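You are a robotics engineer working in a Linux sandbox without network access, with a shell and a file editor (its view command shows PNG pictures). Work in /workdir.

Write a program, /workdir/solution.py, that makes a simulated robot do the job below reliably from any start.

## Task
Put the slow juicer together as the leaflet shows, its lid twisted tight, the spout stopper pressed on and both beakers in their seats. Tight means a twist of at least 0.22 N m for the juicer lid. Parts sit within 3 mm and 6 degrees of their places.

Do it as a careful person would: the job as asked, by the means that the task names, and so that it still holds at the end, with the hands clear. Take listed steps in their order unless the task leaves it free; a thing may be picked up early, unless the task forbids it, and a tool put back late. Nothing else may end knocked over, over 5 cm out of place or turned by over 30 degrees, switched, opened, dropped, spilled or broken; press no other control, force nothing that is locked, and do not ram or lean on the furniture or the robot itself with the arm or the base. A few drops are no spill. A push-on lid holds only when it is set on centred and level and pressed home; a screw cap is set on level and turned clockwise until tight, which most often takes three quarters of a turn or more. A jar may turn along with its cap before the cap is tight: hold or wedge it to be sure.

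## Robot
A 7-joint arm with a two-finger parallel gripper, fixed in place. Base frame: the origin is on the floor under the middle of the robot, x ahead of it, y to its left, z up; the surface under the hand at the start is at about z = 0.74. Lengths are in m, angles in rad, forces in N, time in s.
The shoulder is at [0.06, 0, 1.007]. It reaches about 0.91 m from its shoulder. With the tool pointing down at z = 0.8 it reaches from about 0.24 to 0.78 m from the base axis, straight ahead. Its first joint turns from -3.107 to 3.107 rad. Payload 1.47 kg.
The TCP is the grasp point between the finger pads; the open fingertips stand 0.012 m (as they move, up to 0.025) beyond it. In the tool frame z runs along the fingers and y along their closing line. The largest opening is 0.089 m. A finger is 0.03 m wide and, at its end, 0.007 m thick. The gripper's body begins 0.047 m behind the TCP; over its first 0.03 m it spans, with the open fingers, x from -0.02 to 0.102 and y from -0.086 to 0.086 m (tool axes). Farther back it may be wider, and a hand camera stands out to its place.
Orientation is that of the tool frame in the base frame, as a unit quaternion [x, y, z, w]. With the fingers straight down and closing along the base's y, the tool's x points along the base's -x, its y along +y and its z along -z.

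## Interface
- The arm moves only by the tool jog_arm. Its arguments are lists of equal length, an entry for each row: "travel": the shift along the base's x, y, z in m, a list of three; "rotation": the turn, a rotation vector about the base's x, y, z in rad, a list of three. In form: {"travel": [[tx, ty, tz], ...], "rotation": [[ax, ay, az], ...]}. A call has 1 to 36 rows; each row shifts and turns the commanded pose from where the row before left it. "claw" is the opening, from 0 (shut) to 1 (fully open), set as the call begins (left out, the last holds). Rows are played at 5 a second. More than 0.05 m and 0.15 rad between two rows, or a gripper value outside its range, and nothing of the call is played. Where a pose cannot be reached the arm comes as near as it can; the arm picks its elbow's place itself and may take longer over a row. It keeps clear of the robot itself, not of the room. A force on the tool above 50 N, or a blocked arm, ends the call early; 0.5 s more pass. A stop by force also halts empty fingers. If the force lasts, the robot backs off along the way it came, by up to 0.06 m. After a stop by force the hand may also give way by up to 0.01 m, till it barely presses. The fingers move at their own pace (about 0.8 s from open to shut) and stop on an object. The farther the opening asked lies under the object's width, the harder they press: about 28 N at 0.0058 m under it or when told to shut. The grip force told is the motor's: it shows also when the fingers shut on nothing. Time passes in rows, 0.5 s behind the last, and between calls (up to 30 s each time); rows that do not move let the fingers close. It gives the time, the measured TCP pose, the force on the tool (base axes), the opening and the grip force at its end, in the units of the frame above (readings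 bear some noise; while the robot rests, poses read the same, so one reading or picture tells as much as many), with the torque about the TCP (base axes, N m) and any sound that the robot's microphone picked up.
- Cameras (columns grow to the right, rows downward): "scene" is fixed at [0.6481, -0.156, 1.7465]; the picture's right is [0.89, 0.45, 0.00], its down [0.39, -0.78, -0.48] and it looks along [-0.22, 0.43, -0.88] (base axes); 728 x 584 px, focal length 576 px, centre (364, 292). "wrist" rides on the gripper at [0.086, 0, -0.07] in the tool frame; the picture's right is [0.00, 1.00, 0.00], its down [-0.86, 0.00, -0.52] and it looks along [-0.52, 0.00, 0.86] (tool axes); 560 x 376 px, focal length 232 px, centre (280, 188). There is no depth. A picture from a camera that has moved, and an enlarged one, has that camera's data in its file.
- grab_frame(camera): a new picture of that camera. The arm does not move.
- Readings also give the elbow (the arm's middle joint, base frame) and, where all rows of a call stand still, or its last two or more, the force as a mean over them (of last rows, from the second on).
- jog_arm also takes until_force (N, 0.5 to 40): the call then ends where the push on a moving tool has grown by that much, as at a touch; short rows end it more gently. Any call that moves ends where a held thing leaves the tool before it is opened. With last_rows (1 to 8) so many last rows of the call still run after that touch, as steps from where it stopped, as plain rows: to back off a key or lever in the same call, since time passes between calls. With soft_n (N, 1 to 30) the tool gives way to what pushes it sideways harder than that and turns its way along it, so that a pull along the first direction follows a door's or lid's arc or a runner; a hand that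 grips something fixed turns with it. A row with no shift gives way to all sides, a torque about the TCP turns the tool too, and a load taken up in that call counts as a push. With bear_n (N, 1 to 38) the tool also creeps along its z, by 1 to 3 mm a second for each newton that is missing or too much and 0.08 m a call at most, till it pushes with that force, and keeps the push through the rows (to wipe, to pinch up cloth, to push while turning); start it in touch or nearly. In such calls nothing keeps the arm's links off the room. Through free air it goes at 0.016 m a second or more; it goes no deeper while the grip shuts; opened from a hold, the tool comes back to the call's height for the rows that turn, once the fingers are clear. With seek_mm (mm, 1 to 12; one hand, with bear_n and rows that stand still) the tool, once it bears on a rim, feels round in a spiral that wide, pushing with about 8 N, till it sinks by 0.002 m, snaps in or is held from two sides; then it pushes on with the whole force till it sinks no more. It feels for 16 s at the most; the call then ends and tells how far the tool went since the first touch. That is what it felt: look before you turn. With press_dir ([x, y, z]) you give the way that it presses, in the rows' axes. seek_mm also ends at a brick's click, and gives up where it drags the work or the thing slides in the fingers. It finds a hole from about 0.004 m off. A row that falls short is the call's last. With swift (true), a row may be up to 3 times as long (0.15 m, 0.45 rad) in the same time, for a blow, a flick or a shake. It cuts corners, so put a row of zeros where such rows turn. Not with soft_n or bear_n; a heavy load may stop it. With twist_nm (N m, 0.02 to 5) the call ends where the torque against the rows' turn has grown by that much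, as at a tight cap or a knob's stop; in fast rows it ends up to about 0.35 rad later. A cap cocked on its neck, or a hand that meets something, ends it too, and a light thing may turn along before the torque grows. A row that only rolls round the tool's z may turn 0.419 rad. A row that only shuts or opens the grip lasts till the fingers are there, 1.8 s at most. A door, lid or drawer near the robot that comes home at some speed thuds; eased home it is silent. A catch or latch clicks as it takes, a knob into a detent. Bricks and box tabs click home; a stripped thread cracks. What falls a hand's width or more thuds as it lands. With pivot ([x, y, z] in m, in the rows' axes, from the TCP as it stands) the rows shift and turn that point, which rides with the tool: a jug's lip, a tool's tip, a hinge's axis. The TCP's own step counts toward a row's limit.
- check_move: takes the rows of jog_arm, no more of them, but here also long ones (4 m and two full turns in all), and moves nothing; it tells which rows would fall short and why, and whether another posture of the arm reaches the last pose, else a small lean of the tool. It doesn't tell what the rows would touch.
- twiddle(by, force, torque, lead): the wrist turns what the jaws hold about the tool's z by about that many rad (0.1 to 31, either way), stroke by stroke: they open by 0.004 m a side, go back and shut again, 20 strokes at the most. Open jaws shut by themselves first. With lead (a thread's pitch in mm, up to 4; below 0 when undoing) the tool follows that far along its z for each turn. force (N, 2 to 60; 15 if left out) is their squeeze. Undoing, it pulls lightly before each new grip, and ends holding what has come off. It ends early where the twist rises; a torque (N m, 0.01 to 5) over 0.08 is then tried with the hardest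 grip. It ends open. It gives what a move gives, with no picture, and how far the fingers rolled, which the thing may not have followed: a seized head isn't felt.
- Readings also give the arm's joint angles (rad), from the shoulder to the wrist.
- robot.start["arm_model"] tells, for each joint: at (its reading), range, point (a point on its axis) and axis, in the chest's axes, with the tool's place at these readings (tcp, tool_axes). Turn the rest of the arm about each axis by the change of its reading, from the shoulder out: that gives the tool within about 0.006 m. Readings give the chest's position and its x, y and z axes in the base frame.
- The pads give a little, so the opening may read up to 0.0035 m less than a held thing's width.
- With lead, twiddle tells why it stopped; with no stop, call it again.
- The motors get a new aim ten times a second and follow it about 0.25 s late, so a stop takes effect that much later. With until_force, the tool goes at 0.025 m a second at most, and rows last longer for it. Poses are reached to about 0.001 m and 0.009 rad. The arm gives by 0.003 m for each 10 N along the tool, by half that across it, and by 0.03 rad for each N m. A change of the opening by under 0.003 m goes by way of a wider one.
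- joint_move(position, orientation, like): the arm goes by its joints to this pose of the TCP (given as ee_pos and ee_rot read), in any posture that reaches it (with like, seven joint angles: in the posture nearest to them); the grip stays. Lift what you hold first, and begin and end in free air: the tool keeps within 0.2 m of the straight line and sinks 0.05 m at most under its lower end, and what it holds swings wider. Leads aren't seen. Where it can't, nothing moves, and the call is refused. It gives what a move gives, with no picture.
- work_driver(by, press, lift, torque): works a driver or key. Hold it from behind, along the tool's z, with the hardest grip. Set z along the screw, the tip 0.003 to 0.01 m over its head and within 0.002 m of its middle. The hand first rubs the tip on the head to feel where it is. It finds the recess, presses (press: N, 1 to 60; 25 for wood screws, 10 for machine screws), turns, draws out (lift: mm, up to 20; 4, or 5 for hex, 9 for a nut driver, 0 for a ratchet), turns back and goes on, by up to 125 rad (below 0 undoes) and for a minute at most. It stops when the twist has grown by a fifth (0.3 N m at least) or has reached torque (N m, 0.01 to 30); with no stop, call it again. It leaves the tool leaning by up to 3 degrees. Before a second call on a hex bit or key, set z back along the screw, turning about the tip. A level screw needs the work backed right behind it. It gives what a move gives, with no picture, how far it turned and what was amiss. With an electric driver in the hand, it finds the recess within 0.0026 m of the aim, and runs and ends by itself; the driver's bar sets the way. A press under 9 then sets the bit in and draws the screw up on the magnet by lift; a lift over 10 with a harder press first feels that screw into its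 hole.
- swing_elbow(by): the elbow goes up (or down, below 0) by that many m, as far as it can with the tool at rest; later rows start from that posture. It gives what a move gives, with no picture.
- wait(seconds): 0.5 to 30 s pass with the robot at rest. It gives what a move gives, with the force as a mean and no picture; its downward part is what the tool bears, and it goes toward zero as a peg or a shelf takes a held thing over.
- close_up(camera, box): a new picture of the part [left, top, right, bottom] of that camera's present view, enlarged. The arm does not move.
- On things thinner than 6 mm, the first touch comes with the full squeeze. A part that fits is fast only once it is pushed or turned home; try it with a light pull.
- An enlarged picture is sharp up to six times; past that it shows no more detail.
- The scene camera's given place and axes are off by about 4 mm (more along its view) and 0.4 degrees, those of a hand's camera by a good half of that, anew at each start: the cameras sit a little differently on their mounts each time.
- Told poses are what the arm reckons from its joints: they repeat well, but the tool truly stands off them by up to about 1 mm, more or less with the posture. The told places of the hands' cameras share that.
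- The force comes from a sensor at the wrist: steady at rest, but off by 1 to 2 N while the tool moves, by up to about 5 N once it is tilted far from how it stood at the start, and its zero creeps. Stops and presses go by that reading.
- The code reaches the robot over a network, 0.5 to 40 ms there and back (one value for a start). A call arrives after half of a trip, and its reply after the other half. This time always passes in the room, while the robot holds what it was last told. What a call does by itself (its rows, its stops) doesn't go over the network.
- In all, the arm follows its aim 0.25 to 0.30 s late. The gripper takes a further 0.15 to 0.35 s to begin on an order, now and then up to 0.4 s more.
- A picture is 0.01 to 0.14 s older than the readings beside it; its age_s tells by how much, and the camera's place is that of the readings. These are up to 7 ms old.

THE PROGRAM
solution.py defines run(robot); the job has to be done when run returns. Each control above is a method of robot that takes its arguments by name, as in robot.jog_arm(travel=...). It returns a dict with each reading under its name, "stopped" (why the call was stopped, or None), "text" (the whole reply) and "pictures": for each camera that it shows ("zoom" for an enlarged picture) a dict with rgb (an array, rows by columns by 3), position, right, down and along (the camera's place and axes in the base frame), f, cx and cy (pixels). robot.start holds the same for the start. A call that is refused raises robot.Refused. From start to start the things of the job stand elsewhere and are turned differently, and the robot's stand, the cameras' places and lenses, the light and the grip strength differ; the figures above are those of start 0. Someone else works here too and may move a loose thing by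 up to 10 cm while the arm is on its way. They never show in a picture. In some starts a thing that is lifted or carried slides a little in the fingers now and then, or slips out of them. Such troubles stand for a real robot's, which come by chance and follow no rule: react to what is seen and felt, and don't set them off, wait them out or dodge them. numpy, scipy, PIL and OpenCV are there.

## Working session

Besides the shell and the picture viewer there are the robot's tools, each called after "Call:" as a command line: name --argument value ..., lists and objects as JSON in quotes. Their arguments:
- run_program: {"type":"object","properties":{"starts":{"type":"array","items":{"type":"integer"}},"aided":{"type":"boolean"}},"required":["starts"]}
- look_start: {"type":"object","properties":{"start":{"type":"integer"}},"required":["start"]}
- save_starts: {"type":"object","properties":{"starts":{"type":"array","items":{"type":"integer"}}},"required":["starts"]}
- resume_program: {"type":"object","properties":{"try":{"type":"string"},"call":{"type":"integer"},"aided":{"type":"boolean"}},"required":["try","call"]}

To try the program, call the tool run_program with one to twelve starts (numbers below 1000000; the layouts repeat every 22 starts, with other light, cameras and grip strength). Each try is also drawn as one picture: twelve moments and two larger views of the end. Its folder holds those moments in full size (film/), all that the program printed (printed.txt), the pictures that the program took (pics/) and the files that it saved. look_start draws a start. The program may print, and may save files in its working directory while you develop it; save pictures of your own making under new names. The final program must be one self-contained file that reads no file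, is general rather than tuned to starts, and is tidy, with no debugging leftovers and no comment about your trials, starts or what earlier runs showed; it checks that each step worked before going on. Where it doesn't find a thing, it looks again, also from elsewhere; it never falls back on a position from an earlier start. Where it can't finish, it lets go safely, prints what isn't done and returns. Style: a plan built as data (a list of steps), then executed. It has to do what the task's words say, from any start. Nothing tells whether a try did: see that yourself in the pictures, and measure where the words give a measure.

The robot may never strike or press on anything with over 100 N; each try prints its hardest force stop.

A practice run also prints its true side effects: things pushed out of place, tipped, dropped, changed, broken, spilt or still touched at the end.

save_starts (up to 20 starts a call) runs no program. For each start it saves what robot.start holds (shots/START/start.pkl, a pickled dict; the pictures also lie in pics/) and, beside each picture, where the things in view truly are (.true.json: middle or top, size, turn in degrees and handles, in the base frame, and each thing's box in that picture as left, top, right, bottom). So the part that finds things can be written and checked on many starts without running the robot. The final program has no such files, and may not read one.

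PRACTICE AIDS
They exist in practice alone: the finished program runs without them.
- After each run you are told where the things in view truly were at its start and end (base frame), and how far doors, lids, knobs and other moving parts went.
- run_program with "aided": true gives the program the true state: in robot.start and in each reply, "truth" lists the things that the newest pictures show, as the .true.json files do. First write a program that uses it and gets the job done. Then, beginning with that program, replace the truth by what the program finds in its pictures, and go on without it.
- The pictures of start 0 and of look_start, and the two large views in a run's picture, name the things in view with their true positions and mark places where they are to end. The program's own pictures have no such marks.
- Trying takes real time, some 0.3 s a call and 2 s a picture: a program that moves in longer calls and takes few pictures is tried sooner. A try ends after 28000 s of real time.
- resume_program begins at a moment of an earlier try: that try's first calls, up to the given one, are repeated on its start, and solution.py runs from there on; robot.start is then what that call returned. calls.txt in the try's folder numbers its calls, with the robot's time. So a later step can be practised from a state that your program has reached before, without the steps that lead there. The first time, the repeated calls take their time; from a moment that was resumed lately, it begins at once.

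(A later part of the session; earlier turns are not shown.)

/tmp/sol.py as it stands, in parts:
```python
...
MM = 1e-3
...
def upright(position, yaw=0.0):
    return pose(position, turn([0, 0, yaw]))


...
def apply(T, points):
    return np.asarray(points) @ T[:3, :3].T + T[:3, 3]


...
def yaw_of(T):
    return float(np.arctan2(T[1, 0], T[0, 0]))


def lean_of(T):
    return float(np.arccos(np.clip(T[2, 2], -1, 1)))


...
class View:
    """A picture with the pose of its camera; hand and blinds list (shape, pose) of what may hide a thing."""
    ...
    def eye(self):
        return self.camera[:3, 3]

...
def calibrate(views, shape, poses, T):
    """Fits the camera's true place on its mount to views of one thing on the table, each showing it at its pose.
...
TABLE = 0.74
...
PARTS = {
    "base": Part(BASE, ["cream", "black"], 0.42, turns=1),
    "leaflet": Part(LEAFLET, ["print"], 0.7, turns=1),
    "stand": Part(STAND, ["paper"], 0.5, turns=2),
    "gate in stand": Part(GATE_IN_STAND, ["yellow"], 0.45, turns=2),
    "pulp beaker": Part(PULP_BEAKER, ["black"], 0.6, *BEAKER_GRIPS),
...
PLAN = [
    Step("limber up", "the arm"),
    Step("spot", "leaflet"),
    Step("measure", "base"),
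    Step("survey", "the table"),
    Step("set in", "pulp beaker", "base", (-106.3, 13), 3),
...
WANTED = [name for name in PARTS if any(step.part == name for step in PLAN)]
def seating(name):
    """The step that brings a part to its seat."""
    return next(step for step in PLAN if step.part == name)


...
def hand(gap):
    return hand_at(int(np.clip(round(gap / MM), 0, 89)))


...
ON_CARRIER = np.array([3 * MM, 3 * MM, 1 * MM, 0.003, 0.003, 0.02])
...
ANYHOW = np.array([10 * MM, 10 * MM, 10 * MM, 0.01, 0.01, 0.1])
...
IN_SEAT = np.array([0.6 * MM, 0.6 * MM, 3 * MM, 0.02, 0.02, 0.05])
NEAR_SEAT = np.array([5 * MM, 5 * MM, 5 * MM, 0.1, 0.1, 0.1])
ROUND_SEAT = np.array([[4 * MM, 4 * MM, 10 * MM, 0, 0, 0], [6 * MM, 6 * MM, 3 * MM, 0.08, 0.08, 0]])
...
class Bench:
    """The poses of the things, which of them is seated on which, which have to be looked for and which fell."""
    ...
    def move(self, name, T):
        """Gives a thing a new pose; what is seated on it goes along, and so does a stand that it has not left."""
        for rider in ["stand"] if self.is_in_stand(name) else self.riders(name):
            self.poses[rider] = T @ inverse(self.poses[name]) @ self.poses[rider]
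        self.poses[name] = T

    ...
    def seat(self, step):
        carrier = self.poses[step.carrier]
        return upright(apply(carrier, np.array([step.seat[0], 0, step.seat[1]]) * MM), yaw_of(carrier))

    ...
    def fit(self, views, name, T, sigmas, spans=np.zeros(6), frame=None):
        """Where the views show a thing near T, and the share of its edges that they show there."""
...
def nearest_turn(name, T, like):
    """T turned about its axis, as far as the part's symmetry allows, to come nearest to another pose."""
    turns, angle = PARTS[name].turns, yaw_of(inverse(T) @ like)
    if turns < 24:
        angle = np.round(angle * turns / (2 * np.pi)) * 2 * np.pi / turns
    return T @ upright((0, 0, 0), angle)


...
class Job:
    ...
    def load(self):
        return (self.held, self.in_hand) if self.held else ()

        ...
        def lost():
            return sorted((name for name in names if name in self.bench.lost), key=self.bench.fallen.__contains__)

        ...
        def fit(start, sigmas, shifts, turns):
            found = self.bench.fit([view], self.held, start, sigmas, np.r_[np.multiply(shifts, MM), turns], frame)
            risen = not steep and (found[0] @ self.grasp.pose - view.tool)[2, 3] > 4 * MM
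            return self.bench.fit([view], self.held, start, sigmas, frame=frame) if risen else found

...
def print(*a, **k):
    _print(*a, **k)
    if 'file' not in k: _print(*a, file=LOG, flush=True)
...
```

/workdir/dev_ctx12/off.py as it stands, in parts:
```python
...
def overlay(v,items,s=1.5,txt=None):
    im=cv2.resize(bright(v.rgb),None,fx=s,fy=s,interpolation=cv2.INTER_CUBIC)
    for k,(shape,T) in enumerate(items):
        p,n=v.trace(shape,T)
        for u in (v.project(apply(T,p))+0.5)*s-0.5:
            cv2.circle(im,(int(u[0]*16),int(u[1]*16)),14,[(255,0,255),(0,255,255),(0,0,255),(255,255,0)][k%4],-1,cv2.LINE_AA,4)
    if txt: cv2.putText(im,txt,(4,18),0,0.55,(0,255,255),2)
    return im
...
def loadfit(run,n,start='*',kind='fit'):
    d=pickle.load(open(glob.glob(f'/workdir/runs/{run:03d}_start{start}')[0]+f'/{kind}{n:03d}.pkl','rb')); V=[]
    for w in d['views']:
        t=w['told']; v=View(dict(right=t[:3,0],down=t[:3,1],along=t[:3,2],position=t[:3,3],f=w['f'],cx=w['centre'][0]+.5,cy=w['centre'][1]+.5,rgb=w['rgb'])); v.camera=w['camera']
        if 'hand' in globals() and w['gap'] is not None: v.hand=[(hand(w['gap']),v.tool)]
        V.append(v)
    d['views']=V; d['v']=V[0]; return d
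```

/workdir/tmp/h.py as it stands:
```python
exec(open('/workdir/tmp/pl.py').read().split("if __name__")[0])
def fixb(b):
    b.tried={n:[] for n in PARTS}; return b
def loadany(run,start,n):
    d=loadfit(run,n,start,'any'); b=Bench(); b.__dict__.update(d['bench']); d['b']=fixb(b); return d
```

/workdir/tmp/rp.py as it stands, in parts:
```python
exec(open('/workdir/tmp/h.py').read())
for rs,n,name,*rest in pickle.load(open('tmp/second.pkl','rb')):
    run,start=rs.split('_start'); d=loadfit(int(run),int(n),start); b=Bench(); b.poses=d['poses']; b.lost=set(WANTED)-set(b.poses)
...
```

Call:
run_program --starts '[124,125,126,127,128,129,130,131]'

```text
start 124: the program ran to its end; ended at 615 s after 390 calls; force stops 0; side effects: none; picture: runs/045_start124/film.png
truly, at the start (base frame, m): juicer base middle [0.355, 0.468, 0.815], turned -47.0 degrees; juice beaker middle [-0.009, 0.724, 0.78], turned 170.0 degrees; pulp beaker middle [0.711, 0.177, 0.78], turned -167.0 degrees; juice sieve middle [0.215, 0.332, 0.755], turned 127.0 degrees; juicer bowl middle [0.145, 0.793, 0.767], turned -37.0 degrees; pulp gate middle [0.319, 0.256, 0.762], turned -59.0 degrees; sealing ring middle [0.593, 0.274, 0.746], turned -155.0 degrees; wiper cage middle [0.569, 0.373, 0.773], turned -47.0 degrees; strainer basket middle [0.466, 0.264, 0.781], turned 59.0 degrees; juicer auger middle [0.488, 0.127, 0.782], turned 58.0 degrees; feed hopper middle [-0.085, 0.598, 0.76], turned 31.0 degrees; food pusher middle [0.563, 0.206, 0.783], turned -171.0 degrees; spout stopper middle [0.476, 0.535, 0.75], turned 56.0 degrees; juicer lid middle [0.11, 0.58, 0.79], turned 80.0 degrees; small drying stand middle [0.319, 0.256, 0.746], turned -59.0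 degrees
truly, at the end (base frame, m): juicer base middle [0.355, 0.468, 0.815], turned -47.0 degrees; juice beaker middle [0.428, 0.39, 0.793], turned -178.0 degrees; pulp beaker middle [0.284, 0.546, 0.793], turned -64.0 degrees; juice sieve middle [0.429, 0.389, 0.83], turned 170.0 degrees; juicer bowl middle [0.356, 0.467, 0.882], turned -49.0 degrees; pulp gate middle [0.298, 0.534, 0.877], turned 42.0 degrees; wiper cage middle [0.355, 0.468, 0.893], turned -21.0 degrees; strainer basket middle [0.355, 0.468, 0.901], turned 85.0 degrees; juicer auger middle [0.354, 0.467, 0.916], turned 99.0 degrees; feed hopper middle [0.355, 0.468, 1.008], turned -22.0 degrees; food pusher middle [0.354, 0.468, 1.004], turned -134.0 degrees; spout stopper middle [0.411, 0.405, 0.881], turned 112.0 degrees; juicer lid middle [0.355, 0.468, 0.952], turned -127.0 degrees; small drying stand middle [0.319, 0.257, 0.746], turned -60.0 degrees
The juicer is put together.

start 125: the program ran to its end; ended at 926 s after 526 calls; force stops 0; side effects: none; picture: runs/045_start125/film.png
truly, at the start (base frame, m): juicer base middle [0.459, 0.362, 0.815], turned -51.0 degrees; juice beaker middle [0.171, 0.679, 0.78], turned -63.0 degrees; pulp beaker middle [0.646, 0.049, 0.78], turned 148.0 degrees; juice sieve middle [0.28, 0.319, 0.755], turned 53.0 degrees; juicer bowl middle [0.332, 0.725, 0.767], turned -65.0 degrees; pulp gate middle [0.407, 0.2, 0.762], turned -61.0 degrees; sealing ring middle [0.329, 0.217, 0.746], turned -65.0 degrees; wiper cage middle [0.716, 0.156, 0.773], turned 40.0 degrees; strainer basket middle [0.662, -0.123, 0.781], turned -9.0 degrees; juicer auger middle [0.513, 0.059, 0.782], turned -139.0 degrees; feed hopper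 middle [0.056, 0.481, 0.76], turned 53.0 degrees; food pusher middle [0.43, 0.107, 0.783], turned 98.0 degrees; spout stopper middle [0.475, 0.15, 0.75], turned -107.0 degrees; juicer lid middle [0.229, 0.512, 0.79], turned -30.0 degrees; small drying stand middle [0.407, 0.2, 0.746], turned -61.0 degrees
truly, at the end (base frame, m): juicer base middle [0.459, 0.362, 0.815], turned -51.0 degrees; juice beaker middle [0.526, 0.28, 0.793], turned -174.0 degrees; pulp beaker middle [0.392, 0.446, 0.793], turned -62.0 degrees; juice sieve middle [0.526, 0.281, 0.83], turned -28.0 degrees; juicer bowl middle [0.46, 0.361, 0.882], turned -52.0 degrees; pulp gate middle [0.406, 0.431, 0.877], turned 38.0 degrees; wiper cage middle [0.46, 0.363, 0.893], turned 78.0 degrees; strainer basket middle [0.459, 0.363, 0.901], turned 44.0 degrees; juicer auger middle [0.459, 0.363, 0.916], turned -101.0 degrees; feed hopper middle [0.459, 0.363, 1.008], turned -20.0 degrees; food pusher middle [0.459, 0.363, 1.004], turned 132.0 degrees; spout stopper middle [0.511, 0.296, 0.881], turned -174.0 degrees; juicer lid middle [0.459, 0.363, 0.952], turned 119.0 degrees; slow juicer leaflet middle [0.623, 0.503, 0.873], turned -48.0 degrees; small drying stand middle [0.406, 0.201, 0.746], turned -61.0 degrees
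set in pulp beaker: stopped in row 17: the held thing left the tool
set in bowl: the bowl slipped out of the fingers
set in ring: stopped in row 1: the held thing left the tool
set in hopper: stopped in row 21: the held thing left the tool
The juicer is put together.

start 126: the program ran to its end; ended at 857 s after 496 calls; force stops 0; side effects: none; picture: runs/045_start126/film.png
truly, at the start (base frame, m): juicer base middle [0.438, 0.39, 0.815], turned 142.0 degrees; juice beaker middle [0.154, 0.498, 0.78], turned 68.0 degrees; pulp beaker middle [0.787, -0.052, 0.78], turned 12.0 degrees; juice sieve middle [0.343, 0.273, 0.755], turned -41.0 degrees; juicer bowl middle [0.28, 0.679, 0.767], turned -86.0 degrees; pulp gate middle [0.369, 0.157, 0.762], turned -73.0 degrees; sealing ring middle [0.549, 0.219, 0.746], turned 74.0 degrees; wiper cage middle [0.699, 0.207, 0.773], turned -77.0 degrees; strainer basket middle [0.62, 0.078, 0.781], turned -24.0 degrees; juicer auger middle [0.535, -0.014, 0.782], turned -11.0 degrees; feed hopper middle [0.006, 0.565, 0.76], turned -4.0 degrees; food pusher middle [0.456, 0.049, 0.783], turned -103.0 degrees; spout stopper middle [0.51, 0.517, 0.75], turned 108.0 degrees; juicer lid middle [0.231, 0.365, 0.79], turned 144.0 degrees; small drying stand middle [0.369, 0.157, 0.746], turned -73.0 degrees
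truly, at the end (base frame, m): juicer base middle [0.438, 0.39, 0.815], turned 142.0 degrees; juice beaker middle [0.355, 0.456, 0.793], turned 90.0 degrees; pulp beaker middle [0.522, 0.325, 0.793], turned -26.0 degrees; juice sieve middle [0.356, 0.456, 0.83], turned 70.0 degrees; juicer bowl middle [0.436, 0.391, 0.882], turned 141.0 degrees; pulp gate middle [0.505, 0.335, 0.877], turned -130.0 degrees; wiper cage middle [0.438, 0.39, 0.893], turned -54.0 degrees; strainer basket middle [0.438, 0.391, 0.901], turned -6.0 degrees; juicer auger middle [0.437, 0.39, 0.916], turned 41.0 degrees; feed hopper middle [0.438, 0.391, 1.008], turned -35.0 degrees; food pusher middle [0.437, 0.391, 1.004], turned -59.0 degrees; spout stopper middle [0.372, 0.444, 0.881], turned 69.0 degrees; juicer lid middle [0.438, 0.39, 0.952], turned -45.0 degrees
set in basket: stopped in row 10: the held thing left the tool
set in basket: stopped in row 17: the held thing left the tool
The juicer is put together.

start 127: the program ran to its end; ended at 657 s after 408 calls; force stops 0; side effects: none; picture: runs/045_start127/film.png
truly, at the start (base frame, m): juicer base middle [0.319, 0.499, 0.815], turned -57.0 degrees; juice beaker middle [-0.043, 0.743, 0.78], turned -40.0 degrees; pulp beaker middle [0.494, 0.14, 0.78], turned -37.0 degrees; juice sieve middle [0.049, 0.45, 0.755], turned -7.0 degrees; juicer bowl middle [0.136, 0.797, 0.767], turned -137.0 degrees; pulp gate middle [0.222, 0.376, 0.762], turned -65.0 degrees; sealing ring middle [0.648, 0.202, 0.746], turned 8.0 degrees; wiper cage middle [0.674, 0.433, 0.773], turned 51.0 degrees; strainer basket middle [0.483, 0.309, 0.781], turned 46.0 degrees; juicer auger middle [0.35, 0.198,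 0.782], turned -95.0 degrees; feed hopper middle [-0.093, 0.622, 0.76], turned -74.0 degrees; food pusher middle [0.448, 0.072, 0.783], turned -111.0 degrees; spout stopper middle [0.139, 0.391, 0.75], turned -25.0 degrees; juicer lid middle [0.077, 0.601, 0.79], turned -45.0 degrees; small drying stand middle [0.222, 0.376, 0.746], turned -65.0 degrees
truly, at the end (base frame, m): juicer base middle [0.319, 0.499, 0.815], turned -57.0 degrees; juice beaker middle [0.378, 0.41, 0.793], turned -52.0 degrees; pulp beaker middle [0.261, 0.589, 0.793], turned 56.0 degrees; juice sieve middle [0.378, 0.41, 0.83], turned -3.0 degrees; juicer bowl middle [0.321, 0.497, 0.882], turned -57.0 degrees; pulp gate middle [0.272, 0.572, 0.877], turned 33.0 degrees; wiper cage middle [0.32, 0.499, 0.893], turned 101.0 degrees; strainer basket middle [0.32, 0.499, 0.901], turned 78.0 degrees; juicer auger middle [0.319, 0.499, 0.916], turned -63.0 degrees; feed hopper middle [0.319, 0.5, 1.008], turned -113.0 degrees; food pusher middle [0.319, 0.5, 1.004], turned -60.0 degrees; spout stopper middle [0.365, 0.427, 0.881], turned 22.0 degrees; juicer lid middle [0.319, 0.499, 0.952], turned 112.0 degrees
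The juicer is put together.

start 128: the program ran to its end; ended at 639 s after 404 calls; force stops 0; side effects: none; picture: runs/045_start128/film.png
truly, at the start (base frame, m): juicer base middle [0.486, 0.37, 0.815], turned -45.0 degrees; juice beaker middle [0.134, 0.623, 0.78], turned -143.0 degrees; pulp beaker middle [0.701, -0.056, 0.78], turned -36.0 degrees; juice sieve middle [0.323, 0.295, 0.755], turned 29.0 degrees; juicer bowl middle [0.291, 0.722, 0.767], turned -2.0 degrees; pulp gate middle [0.462, 0.17, 0.762], turned -14.0 degrees; sealing ring middle [0.38, 0.232, 0.746], turned 156.0 degrees; wiper cage middle [0.762, 0.253, 0.773], turned -50.0 degrees; strainer basket middle [0.604, 0.132, 0.781], turned -139.0 degrees; juicer auger middle [0.774, 0.023, 0.782], turned -18.0 degrees; feed hopper middle [0.211, 0.367, 0.76], turned 127.0 degrees; food pusher middle [0.728, 0.102, 0.783], turned 132.0 degrees; spout stopper middle [0.63, 0.432, 0.75], turned 6.0 degrees; juicer lid middle [0.251, 0.506, 0.79], turned -45.0 degrees
truly, at the end (base frame, m): juicer base middle [0.486, 0.37, 0.815], turned -45.0 degrees; juice beaker middle [0.561, 0.295, 0.793], turned 97.0 degrees; pulp beaker middle [0.411, 0.445, 0.793], turned 83.0 degrees; juice sieve middle [0.561, 0.295, 0.83], turned -47.0 degrees; juicer bowl middle [0.487, 0.369, 0.882], turned -46.0 degrees; pulp gate middle [0.425, 0.433, 0.877], turned 45.0 degrees; wiper cage middle [0.486, 0.37, 0.893], turned -20.0 degrees; strainer basket middle [0.486, 0.37, 0.901], turned -110.0 degrees; juicer auger middle [0.485, 0.37, 0.916], turned 25.0 degrees; feed hopper middle [0.485, 0.371, 1.008], turned 134.0 degrees; food pusher middle [0.485, 0.371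, 1.004], turned 168.0 degrees; spout stopper middle [0.545, 0.309, 0.881], turned 91.0 degrees; juicer lid middle [0.486, 0.37, 0.952], turned 111.0 degrees; small drying stand middle [0.463, 0.17, 0.746], turned -14.0 degrees
The juicer is put together.

start 129: the program ran to its end; ended at 631 s after 409 calls; force stops 0; side effects: none; picture: runs/045_start129/film.png
truly, at the start (base frame, m): juicer base middle [0.481, 0.382, 0.815], turned -45.0 degrees; juice beaker middle [0.19, 0.623, 0.78], turned 5.0 degrees; pulp beaker middle [0.749, 0.037, 0.78], turned -36.0 degrees; juice sieve middle [0.332, 0.305, 0.755], turned 168.0 degrees; juicer bowl middle [0.386, 0.692, 0.767], turned -41.0 degrees; pulp gate middle [0.438, 0.201, 0.762], turned -36.0 degrees; sealing ring middle [0.489, 0.233, 0.746], turned 32.0 degrees; wiper cage middle [0.616, 0.171, 0.773], turned -81.0 degrees; strainer basket middle [0.515, 0.087, 0.781], turned 131.0 degrees; juicer auger middle [0.838, 0.225, 0.782], turned 57.0 degrees; feed hopper middle [0.034, 0.59, 0.76], turned 33.0 degrees; food pusher middle [0.684, 0.259, 0.783], turned -145.0 degrees; spout stopper middle [0.227, 0.32, 0.75], turned -156.0 degrees; juicer lid middle [0.222, 0.45, 0.79], turned 51.0 degrees; small drying stand middle [0.438, 0.201, 0.746], turned -36.0 degrees
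truly, at the end (base frame, m): juicer base middle [0.481, 0.382, 0.815], turned -45.0 degrees; juice beaker middle [0.556, 0.307, 0.793], turned -101.0 degrees; pulp beaker middle [0.405, 0.458, 0.793], turned -51.0 degrees; juice sieve middle [0.556, 0.307, 0.83], turned 92.0 degrees; juicer bowl middle [0.482, 0.381, 0.882], turned -46.0 degrees; pulp gate middle [0.42, 0.444, 0.877], turned 44.0 degrees; wiper cage middle [0.481, 0.382, 0.893], turned -54.0 degrees; strainer basket middle [0.481, 0.382, 0.901], turned 159.0 degrees; juicer auger middle [0.479, 0.381, 0.916], turned 86.0 degrees; feed hopper middle [0.481, 0.382, 1.008], turned -38.0 degrees; food pusher middle [0.481, 0.382, 1.004], turned -112.0 degrees; spout stopper middle [0.54, 0.321, 0.881], turned 97.0 degrees; juicer lid middle [0.481, 0.382, 0.952], turned -155.0 degrees; small drying stand middle [0.439, 0.201, 0.746], turned -36.0 degrees
The juicer is put together.

start 130: the program ran to its end; ended at 645 s after 409 calls; force stops 0; side effects: none; picture: runs/045_start130/film.png
truly, at the start (base frame, m): juicer base middle [0.497, 0.408, 0.815], turned -50.0 degrees; juice beaker middle [0.132, 0.714, 0.78], turned 53.0 degrees; pulp beaker middle [0.599, -0.043, 0.78], turned 108.0 degrees; juice sieve middle [0.233, 0.319, 0.755], turned 26.0 degrees; juicer bowl middle [0.326, 0.624, 0.767], turned 140.0 degrees; pulp gate middle [0.378, 0.19, 0.762], turned -84.0 degrees; sealing ring middle [0.277, 0.454, 0.746], turned 126.0 degrees; wiper cage middle [0.635, 0.22, 0.773], turned 137.0 degrees; strainer basket middle [0.748, 0.306, 0.781], turned 0.0 degrees; juicer auger middle [0.627, 0.076, 0.782], turned 121.0 degrees; feed hopper middle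 [0.011, 0.559, 0.76], turned -36.0 degrees; food pusher middle [0.396, 0.274, 0.783], turned -166.0 degrees; spout stopper middle [0.42, 0.106, 0.75], turned 166.0 degrees; juicer lid middle [0.206, 0.542, 0.79], turned -46.0 degrees; small drying stand middle [0.378, 0.19, 0.746], turned -84.0 degrees
truly, at the end (base frame, m): juicer base middle [0.497, 0.408, 0.815], turned -50.0 degrees; juice beaker middle [0.564, 0.326, 0.793], turned 63.0 degrees; pulp beaker middle [0.428, 0.49, 0.793], turned -108.0 degrees; juice sieve middle [0.565, 0.325, 0.83], turned -54.0 degrees; juicer bowl middle [0.498, 0.406, 0.882], turned -51.0 degrees; pulp gate middle [0.442, 0.476, 0.877], turned 39.0 degrees; wiper cage middle [0.498, 0.408, 0.893], turned 115.0 degrees; strainer basket middle [0.497, 0.408, 0.901], turned 9.0 degrees; juicer auger middle [0.496, 0.407, 0.916], turned 144.0 degrees; feed hopper middle [0.496, 0.408, 1.008], turned 7.0 degrees; food pusher middle [0.497, 0.408, 1.004], turned -153.0 degrees; spout stopper middle [0.55, 0.341, 0.881], turned 100.0 degrees; juicer lid middle [0.497, 0.408, 0.952], turned 103.0 degrees; small drying stand middle [0.378, 0.19, 0.746], turned -84.0 degrees
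The juicer is put together.

start 131: the program ran to its end; ended at 782 s after 480 calls; force stops 0; side effects: none; picture: runs/045_start131/film.png
truly, at the start (base frame, m): juicer base middle [0.478, 0.472, 0.815], turned 130.0 degrees; juice beaker middle [0.079, 0.813, 0.78], turned 1.0 degrees; pulp beaker middle [0.83, 0.178, 0.78], turned 103.0 degrees; juice sieve middle [0.258, 0.422, 0.755], turned 151.0 degrees; juicer bowl middle [0.311, 0.711, 0.767], turned -49.0 degrees; pulp gate middle [0.333, 0.358, 0.762], turned -59.0 degrees; sealing ring middle [0.387, 0.317, 0.746], turned 143.0 degrees; wiper cage middle [0.795, 0.39, 0.773], turned 138.0 degrees; strainer basket middle [0.562, 0.183, 0.781], turned -26.0 degrees; juicer auger middle [0.669, 0.06, 0.782], turned -158.0 degrees; feed hopper middle [0.102, 0.646, 0.76], turned -57.0 degrees; food pusher middle [0.586, 0.286, 0.783], turned -51.0 degrees; spout stopper middle [0.285, 0.512, 0.75], turned -63.0 degrees; juicer lid middle [0.215, 0.61, 0.79], turned -45.0 degrees; small drying stand middle [0.333, 0.358, 0.746], turned -59.0 degrees
truly, at the end (base frame, m): juicer base middle [0.557, 0.468, 0.815], turned 131.0 degrees; juice beaker middle [0.489, 0.549, 0.793], turned -108.0 degrees; pulp beaker middle [0.627, 0.388, 0.793], turned -171.0 degrees; juice sieve middle [0.489, 0.548, 0.83], turned -169.0 degrees; juicer bowl middle [0.556, 0.469, 0.882], turned 131.0 degrees; pulp gate middle [0.614, 0.402, 0.877], turned -139.0 degrees; wiper cage middle [0.557, 0.468, 0.893], turned 134.0 degrees; strainer basket middle [0.557, 0.468, 0.901], turned 0.0 degrees; juicer auger middle [0.558, 0.468, 0.916], turned -117.0 degrees; feed hopper middle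 [0.557, 0.468, 1.008], turned -36.0 degrees; food pusher middle [0.557, 0.468, 1.004], turned -43.0 degrees; spout stopper middle [0.502, 0.532, 0.881], turned -156.0 degrees; juicer lid middle [0.557, 0.468, 0.952], turned 101.0 degrees; small drying stand middle [0.334, 0.358, 0.746], turned -59.0 degrees
measure base: the base is no longer where it was seen
tighten lid: the lid binds before it is down
tighten lid: the lid binds before it is down
tighten lid: the lid binds before it is down
The juicer is put together.
```

```bash
cd /workdir; ls runs/045_start131 runs/045_start131/pics | tail -50; tail -130 runs/045_start131/calls.txt | cut -c1-170
```

```text
400_zoom.json
400_zoom.png
407_zoom.json
407_zoom.png
410_zoom.json
410_zoom.png
430_zoom.json
430_zoom.png
433_zoom.json
433_zoom.png
443_zoom.json
443_zoom.png
446_zoom.json
446_zoom.png
455_zoom.json
455_zoom.png
459_zoom.json
459_zoom.png
468_zoom.json
468_zoom.png
471_zoom.json
471_zoom.png
473_scene.json
473_scene.png
475_zoom.json
475_zoom.png
477_scene.json
477_scene.png
479_zoom.json
479_zoom.png
486_zoom.json
486_zoom.png
489_zoom.json
489_zoom.png
495_zoom.json
495_zoom.png
497_scene.json
497_scene.png
499_zoom.json
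499_zoom.png
501_scene.json
501_scene.png
503_zoom.json
503_zoom.png
510_zoom.json
510_zoom.png
513_zoom.json
513_zoom.png
519_zoom.json
519_zoom.png
351 546.2 s jog_arm
352 548.7 s jog_arm
353 550.5 s jog_arm
354 551.6 s jog_arm
355 557.6 s jog_arm
356 558.7 s wait
357 558.7 s close_up
358 561.5 s jog_arm
359 562.5 s wait
360 562.5 s close_up
361 564.3 s jog_arm
362 569.6 s jog_arm
363 570.7 s wait
364 570.7 s close_up
365 578.3 s jog_arm
366 579.5 s jog_arm
367 580.7 s jog_arm
368 582.2 s jog_arm
369 583.3 s wait
370 583.3 s close_up
371 587.6 s jog_arm
372 588.6 s wait
373 588.6 s close_up
374 592.7 s jog_arm
375 593.5 s jog_arm
376 596.1 s jog_arm
377 597.2 s jog_arm
378 600.6 s jog_arm
379 604.0 s jog_arm
380 607.4 s jog_arm
381 609.0 s jog_arm
382 610.5 s jog_arm
383 616.0 s jog_arm
384 616.8 s jog_arm
385 619.4 s jog_arm
386 621.3 s jog_arm
387 624.7 s jog_arm
388 629.0 s jog_arm
389 630.2 s jog_arm
390 631.8 s jog_arm
391 632.8 s wait
392 632.8 s close_up
393 637.1 s jog_arm
394 638.1 s wait
395 638.1 s close_up
396 641.8 s jog_arm
397 642.6 s jog_arm
398 645.2 s jog_arm
399 646.9 s jog_arm
400 649.0 s jog_arm
401 650.2 s jog_arm
402 651.8 s jog_arm
403 652.8 s wait
404 652.8 s close_up
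405 657.1 s jog_arm
406 658.1 s wait
407 658.2 s close_up
408 663.8 s jog_arm
409 664.6 s jog_arm
410 667.2 s jog_arm
411 668.9 s jog_arm
412 671.6 s jog_arm
413 672.8 s jog_arm
414 674.4 s jog_arm
415 675.4 s wait
416 675.4 s close_up
417 679.7 s jog_arm
418 680.8 s wait
419 680.8 s close_up
420 686.7 s jog_arm
421 687.5 s jog_arm
422 690.1 s jog_arm
423 691.8 s jog_arm
424 692.9 s jog_arm
425 694.0 s jog_arm
426 695.6 s jog_arm
427 696.6 s wait
428 696.7 s close_up
429 701.0 s jog_arm
430 702.0 s wait
431 702.0 s close_up
432 708.5 s jog_arm
433 708.5 s grab_frame
434 709.7 s wait
435 709.7 s close_up
436 714.5 s jog_arm
437 714.5 s grab_frame
438 715.7 s wait
439 715.7 s close_up
440 716.9 s jog_arm
441 718.9 s jog_arm
442 720.0 s jog_arm
443 721.2 s jog_arm
444 728.4 s jog_arm
445 729.5 s wait
446 729.5 s close_up
447 732.3 s jog_arm
448 733.3 s wait
449 733.4 s close_up
450 735.1 s jog_arm
451 737.9 s jog_arm
452 739.1 s jog_arm
453 740.5 s jog_arm
454 741.5 s wait
455 741.5 s close_up
456 746.8 s jog_arm
457 746.8 s grab_frame
458 748.0 s wait
459 748.0 s close_up
460 749.9 s jog_arm
461 750.0 s grab_frame
462 751.1 s wait
463 751.1 s close_up
464 752.1 s jog_arm
465 754.2 s jog_arm
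466 755.4 s jog_arm
467 756.6 s jog_arm
468 762.4 s jog_arm
469 763.4 s wait
470 763.4 s close_up
471 766.3 s jog_arm
472 767.3 s wait
473 767.3 s close_up
474 768.6 s jog_arm
475 775.8 s jog_arm
476 776.9 s jog_arm
477 778.3 s jog_arm
478 779.3 s wait
479 779.4 s close_up
480 781.7 s jog_arm
```

View /workdir/runs/045_start131/film.png

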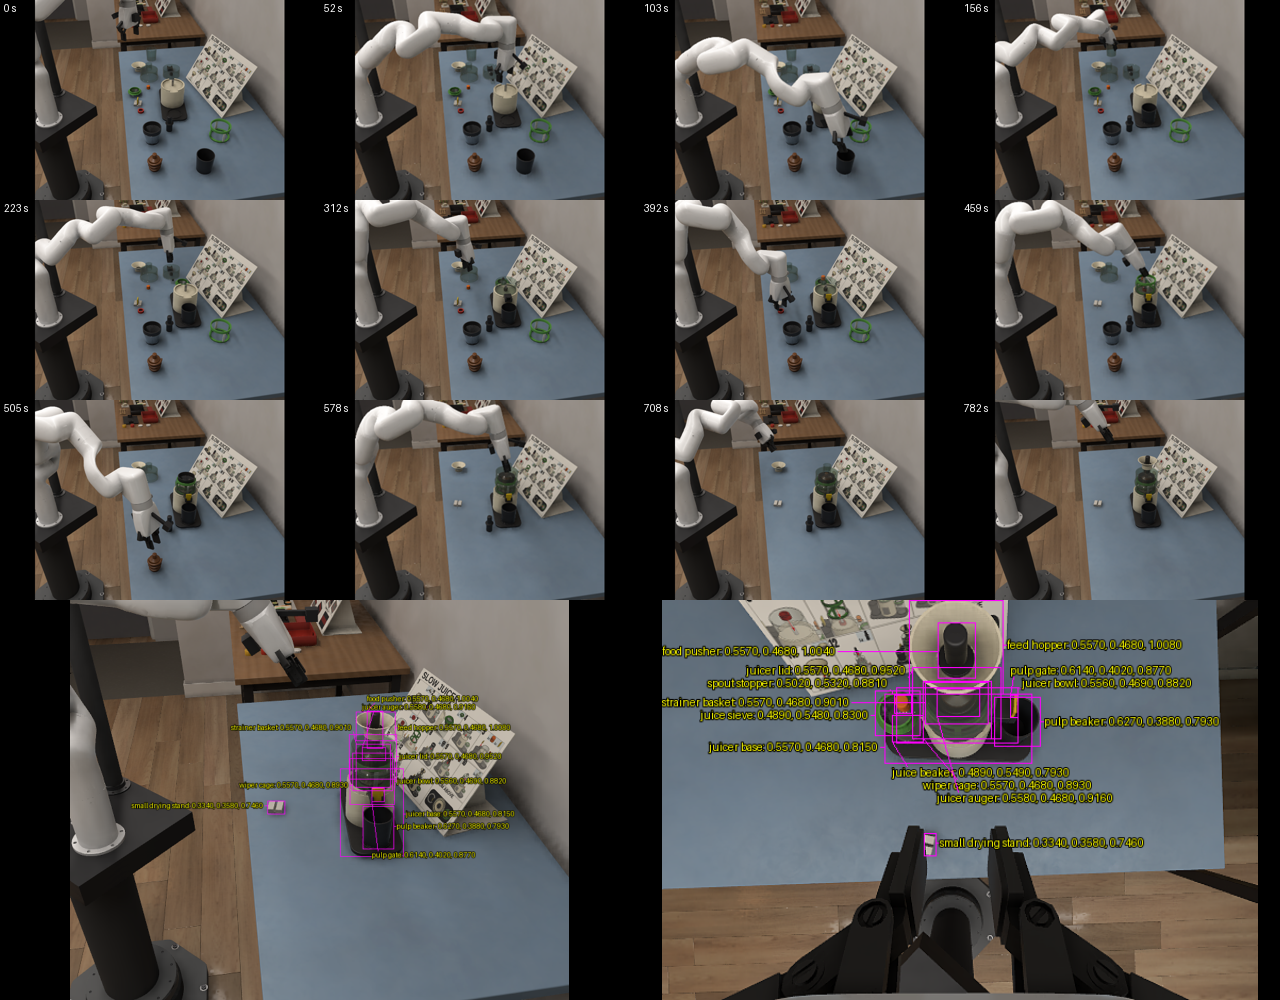

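```bash
cd /workdir; cat tmp/s118.py; ls runs/045_start131/pics | grep json | tr '\n' ' '; cat runs/045_start131/pics/430_zoom.json; grep -n "^LID" -A16 dev/parts.py; head -60 runs/045_start131/calls.txt | tr '\n' ';'
```

```text
exec(open('/workdir/tmp/h.py').read())
from PIL import Image
st=pickle.load(open('runs/043_start118/state5.pkl','rb')); b=Bench(); b.__dict__.update(st['bench']); corr=st['corr']
def view(n,gap):
    j=json.load(open(f'runs/042_start118/pics/{n}_zoom.json')); j['rgb']=np.array(Image.open(f'runs/042_start118/pics/{n}_zoom.png').convert('RGB'))
    v=View(j,corr); v.hand=[(hand(gap),v.tool)]; return v
name='juice beaker'; step=seating(name); part=PARTS[name]
V=[view(140,.085),view(144,.085)]
T,s=b.fit(V,'base',b.poses['base'],ON_CARRIER,np.array([2*MM,2*MM,0,0,0,.05])); print('base',T[:3,3]*1000,s); b.move('base',T)
home=b.poses[name]=b.seat(step)
def rep(tag,T,s):
    print(tag,'share %.2f'%s,'foot',(T[:3,3]-home[:3,3])*1000,'mid',(apply(T,part.shape.middle)-apply(home,part.shape.middle))*1000,'lean %.1f'%np.degrees(lean_of(T)))
rep('first',*b.fit(V[:1],name,home,IN_SEAT,np.array([0,0,6*MM,0,0,0])))
T2,s=b.fit(V,name,home,NEAR_SEAT,np.array([4*MM,4*MM,10*MM,0,0,0])); rep('second',T2,s)
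T3,s=b.fit(V,name,home,NEAR_SEAT,np.array([5*MM,5*MM,4*MM,.08,.08,0])); rep('tilts',T3,s)
T4,s=b.fit(V,name,T3,NEAR_SEAT); rep('again',T4,s)
rep('one view tilts',*b.fit(V[:1],name,home,NEAR_SEAT,np.array([5*MM,5*MM,4*MM,.08,.08,0])))
rep('in seat 2',*b.fit(V,name,home,IN_SEAT))
cv2.imwrite('tmp/o118.png',np.hstack([overlay(v,[(part.shape,home),(part.shape,T4)],1.4) for v in V]))
for n in (110,115,119,126,131,136):
    v=view(n,.0712); print(n,v.tool[:3,3]*1000)
000_scene.json 000_wrist.json 002_scene.json 006_wrist.json 009_wrist.json 010_zoom.json 014_wrist.json 015_zoom.json 019_zoom.json 023_wrist.json 024_zoom.json 028_wrist.json 029_zoom.json 033_zoom.json 037_zoom.json 042_zoom.json 046_zoom.json 050_wrist.json 051_zoom.json 052_zoom.json 053_zoom.json 054_zoom.json 055_zoom.json 056_zoom.json 057_zoom.json 058_zoom.json 060_zoom.json 061_zoom.json 062_zoom.json 063_zoom.json 064_zoom.json 066_zoom.json 067_zoom.json 068_zoom.json 071_wrist.json 072_zoom.json 073_zoom.json 079_wrist.json 080_zoom.json 083_scene.json 085_zoom.json 087_scene.json 089_zoom.json 099_zoom.json 103_zoom.json 111_zoom.json 114_scene.json 116_zoom.json 118_scene.json 120_zoom.json 130_zoom.json 135_zoom.json 141_zoom.json 144_scene.json 146_zoom.json 148_scene.json 150_zoom.json 158_zoom.json 161_zoom.json 168_zoom.json 170_scene.json 172_zoom.json 174_scene.json 176_zoom.json 185_zoom.json 193_scene.json 195_zoom.json 197_scene.json 199_zoom.json 208_zoom.json 211_zoom.json 221_zoom.json 223_scene.json 225_zoom.json 227_scene.json 229_zoom.json 236_zoom.json 240_zoom.json 246_zoom.json 248_scene.json 250_zoom.json 252_scene.json 254_zoom.json 262_zoom.json 266_zoom.json 274_zoom.json 276_scene.json 278_zoom.json 280_scene.json 282_zoom.json 289_zoom.json 292_zoom.json 300_zoom.json 302_scene.json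 304_zoom.json 306_scene.json 308_zoom.json 315_zoom.json 318_zoom.json 327_zoom.json 329_scene.json 331_zoom.json 333_scene.json 335_zoom.json 342_zoom.json 345_zoom.json 353_zoom.json 355_scene.json 357_zoom.json 359_scene.json 361_zoom.json 368_zoom.json 371_zoom.json 378_zoom.json 380_scene.json 382_zoom.json 384_scene.json 386_zoom.json 393_zoom.json 396_zoom.json 400_zoom.json 407_zoom.json 410_zoom.json 430_zoom.json 433_zoom.json 443_zoom.json 446_zoom.json 455_zoom.json 459_zoom.json 468_zoom.json 471_zoom.json 473_scene.json 475_zoom.json 477_scene.json 479_zoom.json 486_zoom.json 489_zoom.json 495_zoom.json 497_scene.json 499_zoom.json 501_scene.json 503_zoom.json 510_zoom.json 513_zoom.json 519_zoom.json {"position": [0.6058, 0.4967, 1.1347], "right": [0.5146, -0.8574, 0.0007], "down": [-0.8293, -0.4975, 0.2541], "along": [-0.2174, -0.1314, -0.9672], "f": 570.1, "cx": 291.1, "cy": 176.9, "age_s": 0.029}51:LID = Shape(Turned([(0, 0), (57, 0), (57, 12), (53.5, 12), (53.5, 62.8), (20, 62.8), (20, 100), (16, 100),
52-                    (16, 59.5), (0, 59.5)], clear=True))
53-HOPPER = Shape(Turned([(20.3, 0), (24.2, 0), (24.2, 15), (45, 40), (42, 40), (21.5, 17.4), (15.7, 17.4),
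54-                       (15.7, 14.5), (20.3, 14.5)]))
55-PUSHER = Shape(Turned([(0, 0), (13, 0), (14.4, 1.5), (14.4, 45.4), (19, 45.4), (19, 48), (10.9, 48), (10.9, 84),
56-                       (9, 86), (0, 86)]))
57-LEAFLET = Shape(slab([(-95, 0), (-94, 0), (57, 263), (56, 264)], 212, drawn=False),
58-                slab([(-95, 0), (95, 0), (56.7, 264)], 212))
1 1.0 s jog_arm;2 1.0 s grab_frame;3 10.8 s jog_arm;4 11.8 s wait;5 11.8 s grab_frame;6 13.2 s jog_arm;7 14.2 s wait;8 14.2 s grab_frame;9 15.2 s close_up;10 18.1 s jog_arm;11 19.1 s wait;12 19.2 s grab_frame;13 19.9 s close_up;14 26.0 s jog_arm;15 27.0 s wait;16 27.0 s close_up;17 33.8 s jog_arm;18 34.8 s wait;19 34.8 s grab_frame;20 35.6 s close_up;21 37.9 s jog_arm;22 38.9 s wait;23 38.9 s grab_frame;24 39.7 s close_up;25 46.5 s jog_arm;26 47.5 s wait;27 47.6 s close_up;28 51.8 s jog_arm;29 52.8 s wait;30 52.8 s close_up;31 57.6 s jog_arm;32 58.8 s swing_elbow;33 59.8 s wait;34 59.8 s close_up;35 64.4 s jog_arm;36 65.4 s wait;37 65.4 s close_up;38 73.8 s jog_arm;39 74.8 s wait;40 74.8 s grab_frame;41 75.2 s close_up;42 75.5 s close_up;43 75.7 s close_up;44 75.8 s close_up;45 76.3 s close_up;46 77.9 s close_up;47 78.5 s close_up;48 79.2 s close_up;49 81.4 s close_up;50 83.2 s close_up;51 83.4 s close_up;52 83.9 s close_up;53 84.3 s close_up;54 84.5 s close_up;55 84.9 s close_up;56 85.3 s close_up;57 87.6 s jog_arm;58 88.7 s wait;59 88.7 s grab_frame;60 89.0 s close_up;
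```

```bash
cd /workdir; cat > tmp/s131.py <<'E'
exec(open('/workdir/tmp/h.py').read())
from PIL import Image
def view(n,gap,corr=np.eye(4)):
    j=json.load(open(f'runs/045_start131/pics/{n:03d}_zoom.json')); j['rgb']=np.array(Image.open(f'runs/045_start131/pics/{n:03d}_zoom.png').convert('RGB'))
    v=View(j,corr); v.hand=[(hand(gap),v.tool)]; return v
b=Bench(); T=upright((0.557,0.468,TABLE),np.radians(131)); b.poses['base']=T; b.lost=set(WANTED)-{'base'}
V=[view(n,.0887) for n in (33,37,42,46)]
P=[b.fit([v],'base',T,ANYHOW,np.array([.01,.01,.008,0,0,.04])) for v in V]; print([round(p[1],2) for p in P])
mis,corr,T=calibrate(V,PARTS['base'].shape,[p[0] for p in P],T); print(mis,corr[:3,3]*1e3,T[:3,3]*1e3,np.degrees(yaw_of(T)))
b.poses['base']=T
for s in PLAN[4:14]:
    b.poses[s.part]=b.seat(s); b.carriers[s.part]=s.carrier; b.lost.discard(s.part)
v=view(400,.040,corr)
T,s=b.fit([v],'bowl',b.poses['bowl'],ON_CARRIER,np.array([2*MM,2*MM,0,0,0,.05])); print('bowl',(T[:3,3]-b.poses['bowl'][:3,3])*1e3,s); b.move('bowl',T)
name='lid'; part=PARTS[name]
def rep(tag,T,s):
    print(tag,'share %.2f'%s,'foot',(T[:3,3]-home[:3,3])*1000,'mid',(apply(T,part.shape.middle)-apply(home,part.shape.middle))*1000,'lean %.1f'%np.degrees(lean_of(T)), 'abs',(apply(T,part.shape.middle)*1e3).round(1))
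ims=[]
for k,(m,n) in enumerate([(407,410),(430,433),(443,446),(455,459),(468,471)]):
    home=b.poses[name]=b.seat(PLAN[14 if k==0 else 15]); b.lost.discard(name)
    V=[view(m,.054,corr),view(n,.054,corr)]
    print(m,n)
    rep(' first',*b.fit(V[:1],name,home,IN_SEAT,np.array([0,0,6*MM,0,0,0])))
    for sp in ROUND_SEAT:
        T,s=b.fit(V,name,home,NEAR_SEAT,sp); rep(' second',T,s)
    if k in(0,1,4): ims.append(np.hstack([cv2.resize(overlay(v,[(part.shape,home),(part.shape,T)],1.4),(700,470)) for v in V]))
cv2.imwrite('tmp/o131.png',np.vstack(ims))
E
python tmp/s131.py
```

```text
[0.7, 0.79, 0.8, 0.7]
0.0002285384633057969 [ 1.18 -0.06 -1.36] [557.33 467.4  739.98] 130.60873988855008
bowl [ 0.97 -2.31 -0.06] 0.3327103555202484
407 410
 first share 0.28 foot [ 0.02 -0.19 -4.06] mid [-0.12 -0.02 -4.06] lean 0.2 abs [558.2 465.1 952.4]
 second share 0.54 foot [-1.18  2.93 -0.16] mid [-1.12  2.87 -0.16] lean 0.1 abs [557.1 468.  956.3]
 second share 0.53 foot [-0.88  2.89 -0.34] mid [-1.    2.84 -0.34] lean 0.2 abs [557.3 468.  956.1]
430 433
 first share 0.30 foot [-0.25  0.22 -4.79] mid [-0.41  0.22 -4.79] lean 0.2 abs [557.9 465.4 947.5]
 second share 0.54 foot [-1.11  1.88  0.12] mid [-1.07  1.79  0.12] lean 0.1 abs [557.2 466.9 952.4]
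 second share 0.54 foot [-1.09  1.88  0.14] mid [-1.06  1.79  0.14] lean 0.1 abs [557.2 466.9 952.5]
443 446
 first share 0.33 foot [-0.33  0.23 -1.79] mid [-0.7   0.61 -1.79] lean 0.6 abs [557.6 465.8 950.5]
 second share 0.57 foot [-0.74  1.63 -0.05] mid [-0.83  1.66 -0.05] lean 0.1 abs [557.4 466.8 952.3]
 second share 0.57 foot [-0.73  1.63 -0.04] mid [-0.82  1.67 -0.04] lean 0.1 abs [557.4 466.8 952.3]
455 459
 first share 0.40 foot [-0.25  0.53 -1.57] mid [-0.53  0.8  -1.57] lean 0.4 abs [557.7 466.  950.8]
 second share 0.58 foot [-0.49  1.77  0.22] mid [-0.54  1.75  0.22] lean 0.1 abs [557.7 466.9 952.5]
 second share 0.58 foot [-0.64  1.72 -0.22] mid [-0.62  1.65 -0.22] lean 0.1 abs [557.6 466.8 952.1]
468 471
 first share 0.25 foot [ 0.07 -0.47 -4.61] mid [-0.04 -0.   -4.61] lean 0.6 abs [558.2 465.1 947.7]
 second share 0.57 foot [-0.74  2.36 -0.38] mid [-0.83  2.32 -0.38] lean 0.1 abs [557.4 467.5 951.9]
 second share 0.57 foot [-0.79  2.33 -0.45] mid [-0.86  2.3  -0.45] lean 0.1 abs [557.4 467.5 951.9]
```

```bash
cd /workdir; cat > tmp/s131b.py <<'E'
exec(open('/workdir/tmp/s131.py').read().split("ims=[]")[0])
B0=dict(b.poses)
SP=np.array([2*MM,2*MM,0,0,0,.05])
for k,(m,n) in enumerate([(407,410),(430,433),(443,446),(455,459),(468,471)]):
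    b.poses=dict(B0); home=b.poses[name]=b.seat(PLAN[14 if k==0 else 15]); b.lost.discard(name)
    V=[view(m,.054,corr),view(n,.054,corr)]
    T,s=max((b.fit(V,name,home,NEAR_SEAT,sp) for sp in ROUND_SEAT),key=itemgetter(1)); b.poses[name]=T
    C,cs=b.fit(V,'bowl',b.poses['bowl'],ON_CARRIER,SP); b.move('bowl',C); home=b.seat(PLAN[14 if k==0 else 15])
    print(m,n,'bowl',(C[:3,3]*1e3).round(1),'%.2f'%cs); rep('  lid',T,s)
for rs,n,name,*rest in pickle.load(open('tmp/second.pkl','rb')):
    run,start=rs.split('_start'); d=loadfit(int(run),int(n),start); b=Bench(); b.poses=d['poses']; b.lost=set(WANTED)-set(b.poses)
    home=d['T']; part=PARTS[name]; st=seating(name); axis=np.array([np.zeros(3),part.shape.middle]); V=d['views']
    T,s=max((b.fit(V,name,home,NEAR_SEAT,sp) for sp in ROUND_SEAT),key=itemgetter(1)); b.poses[name]=T
    off=lambda home:1e3*np.linalg.norm(apply(T,axis)-apply(home,axis),axis=1).max()
    C0=b.poses[st.carrier]; C,cs=b.fit(V,st.carrier,C0,ON_CARRIER,SP); b.poses[st.carrier]=C; h2=nearest_turn(name,b.seat(st),home)
    e=d['truth'].get(st.carrier); err=lambda X:((apply(X,PARTS[st.carrier].shape.middle)-e['centre'])*1e3).round(1) if e else None
    print(rs,name,'%.2f off %.1f -> %.1f'%(s,off(home),off(h2)),st.carrier,'share/seen %.2f'%(cs/PARTS[st.carrier].seen),'err',err(C0),'->',err(C))
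E
python tmp/s131b.py
```

```text
[0.7, 0.79, 0.8, 0.7]
0.0002285384633057969 [ 1.18 -0.06 -1.36] [557.33 467.4  739.98] 130.60873988855008
bowl [ 0.97 -2.31 -0.06] 0.3327103555202484
407 410 bowl [557.8 467.5 854.9] 0.37
  lid share 0.54 foot [-0.69  0.56 -0.18] mid [-0.64  0.51 -0.18] lean 0.1 abs [557.1 468.  956.3]
430 433 bowl [558.1 466.4 855.2] 0.39
  lid share 0.54 foot [-0.87  0.53 -0.16] mid [-0.83  0.44 -0.16] lean 0.1 abs [557.2 466.9 952.5]
443 446 bowl [557.4 462.8 855. ] 0.33
  lid share 0.57 foot [ 0.14  3.98 -0.09] mid [ 0.06  4.01 -0.09] lean 0.1 abs [557.4 466.8 952.3]
455 459 bowl [557.4 463.  854.8] 0.34
  lid share 0.58 foot [ 0.25  3.81 -0.14] mid [ 0.26  3.75 -0.14] lean 0.1 abs [557.6 466.8 952.1]
468 471 bowl [560.6 464.4 854.9] 0.36
  lid share 0.57 foot [-3.06  2.98 -0.47] mid [-3.13  2.95 -0.47] lean 0.1 abs [557.4 467.5 951.9]
025_start55 gate 0.84 off 1.8 -> 0.8 bowl share/seen 1.40 err [-0.4 -2.3 -0. ] -> [-1.  -2.3  0.6]
025_start56 stopper 0.73 off 2.5 -> 2.2 bowl share/seen 1.06 err [ 1.4 -1.2 -0.6] -> [ 1.1 -1.3 -0.4]
025_start60 ring 0.71 off 2.2 -> 1.2 bowl share/seen 1.16 err [-1.  -1.3  0.6] -> [-1.1 -0.2  0.7]
026_start62 auger 0.66 off 2.2 -> 2.3 basket share/seen 1.49 err [ 0.8 -2.8  0.3] -> [ 1.  -2.3  0.4]
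027_start69 gate 0.62 off 1.4 -> 1.1 bowl share/seen 1.34 err [ 0.5 -0.6  0.3] -> [ 0.2 -0.4  0.1]
028_start74 ring 0.73 off 2.3 -> 1.1 bowl share/seen 1.29 err [-1.2 -2.2  0.5] -> [-0.4 -1.2  0.6]
031_start85 hopper 0.53 off 3.8 -> 3.1 lid share/seen 0.93 err [ 2.3 -2.3 -0.4] -> [ 1.7 -1.9 -0.4]
035_start98 gate 0.72 off 1.2 -> 1.3 bowl share/seen 1.22 err [ 1.1 -0.1  0.6] -> [ 1.3 -0.5  0.6]
036_start100 stopper 0.67 off 0.6 -> 1.1 bowl share/seen 1.32 err [-0.6  0.3  0.4] -> [-0.  -0.5 -0. ]
036_start54 stopper 0.65 off 1.2 -> 1.0 bowl share/seen 1.20 err [-1.   0.2  0.3] -> [-1.3  0.2  0.3]
036_start54 gate 0.67 off 0.4 -> 0.5 bowl share/seen 1.32 err [-1.9  0.1  0.3] -> [-1.7  0.1  0.7]
041_start113 pulp beaker 0.67 off 4.3 -> 4.2 base share/seen 1.66 err [-0.3 -1.1  0.6] -> [-0.4 -0.8  0.3]
```

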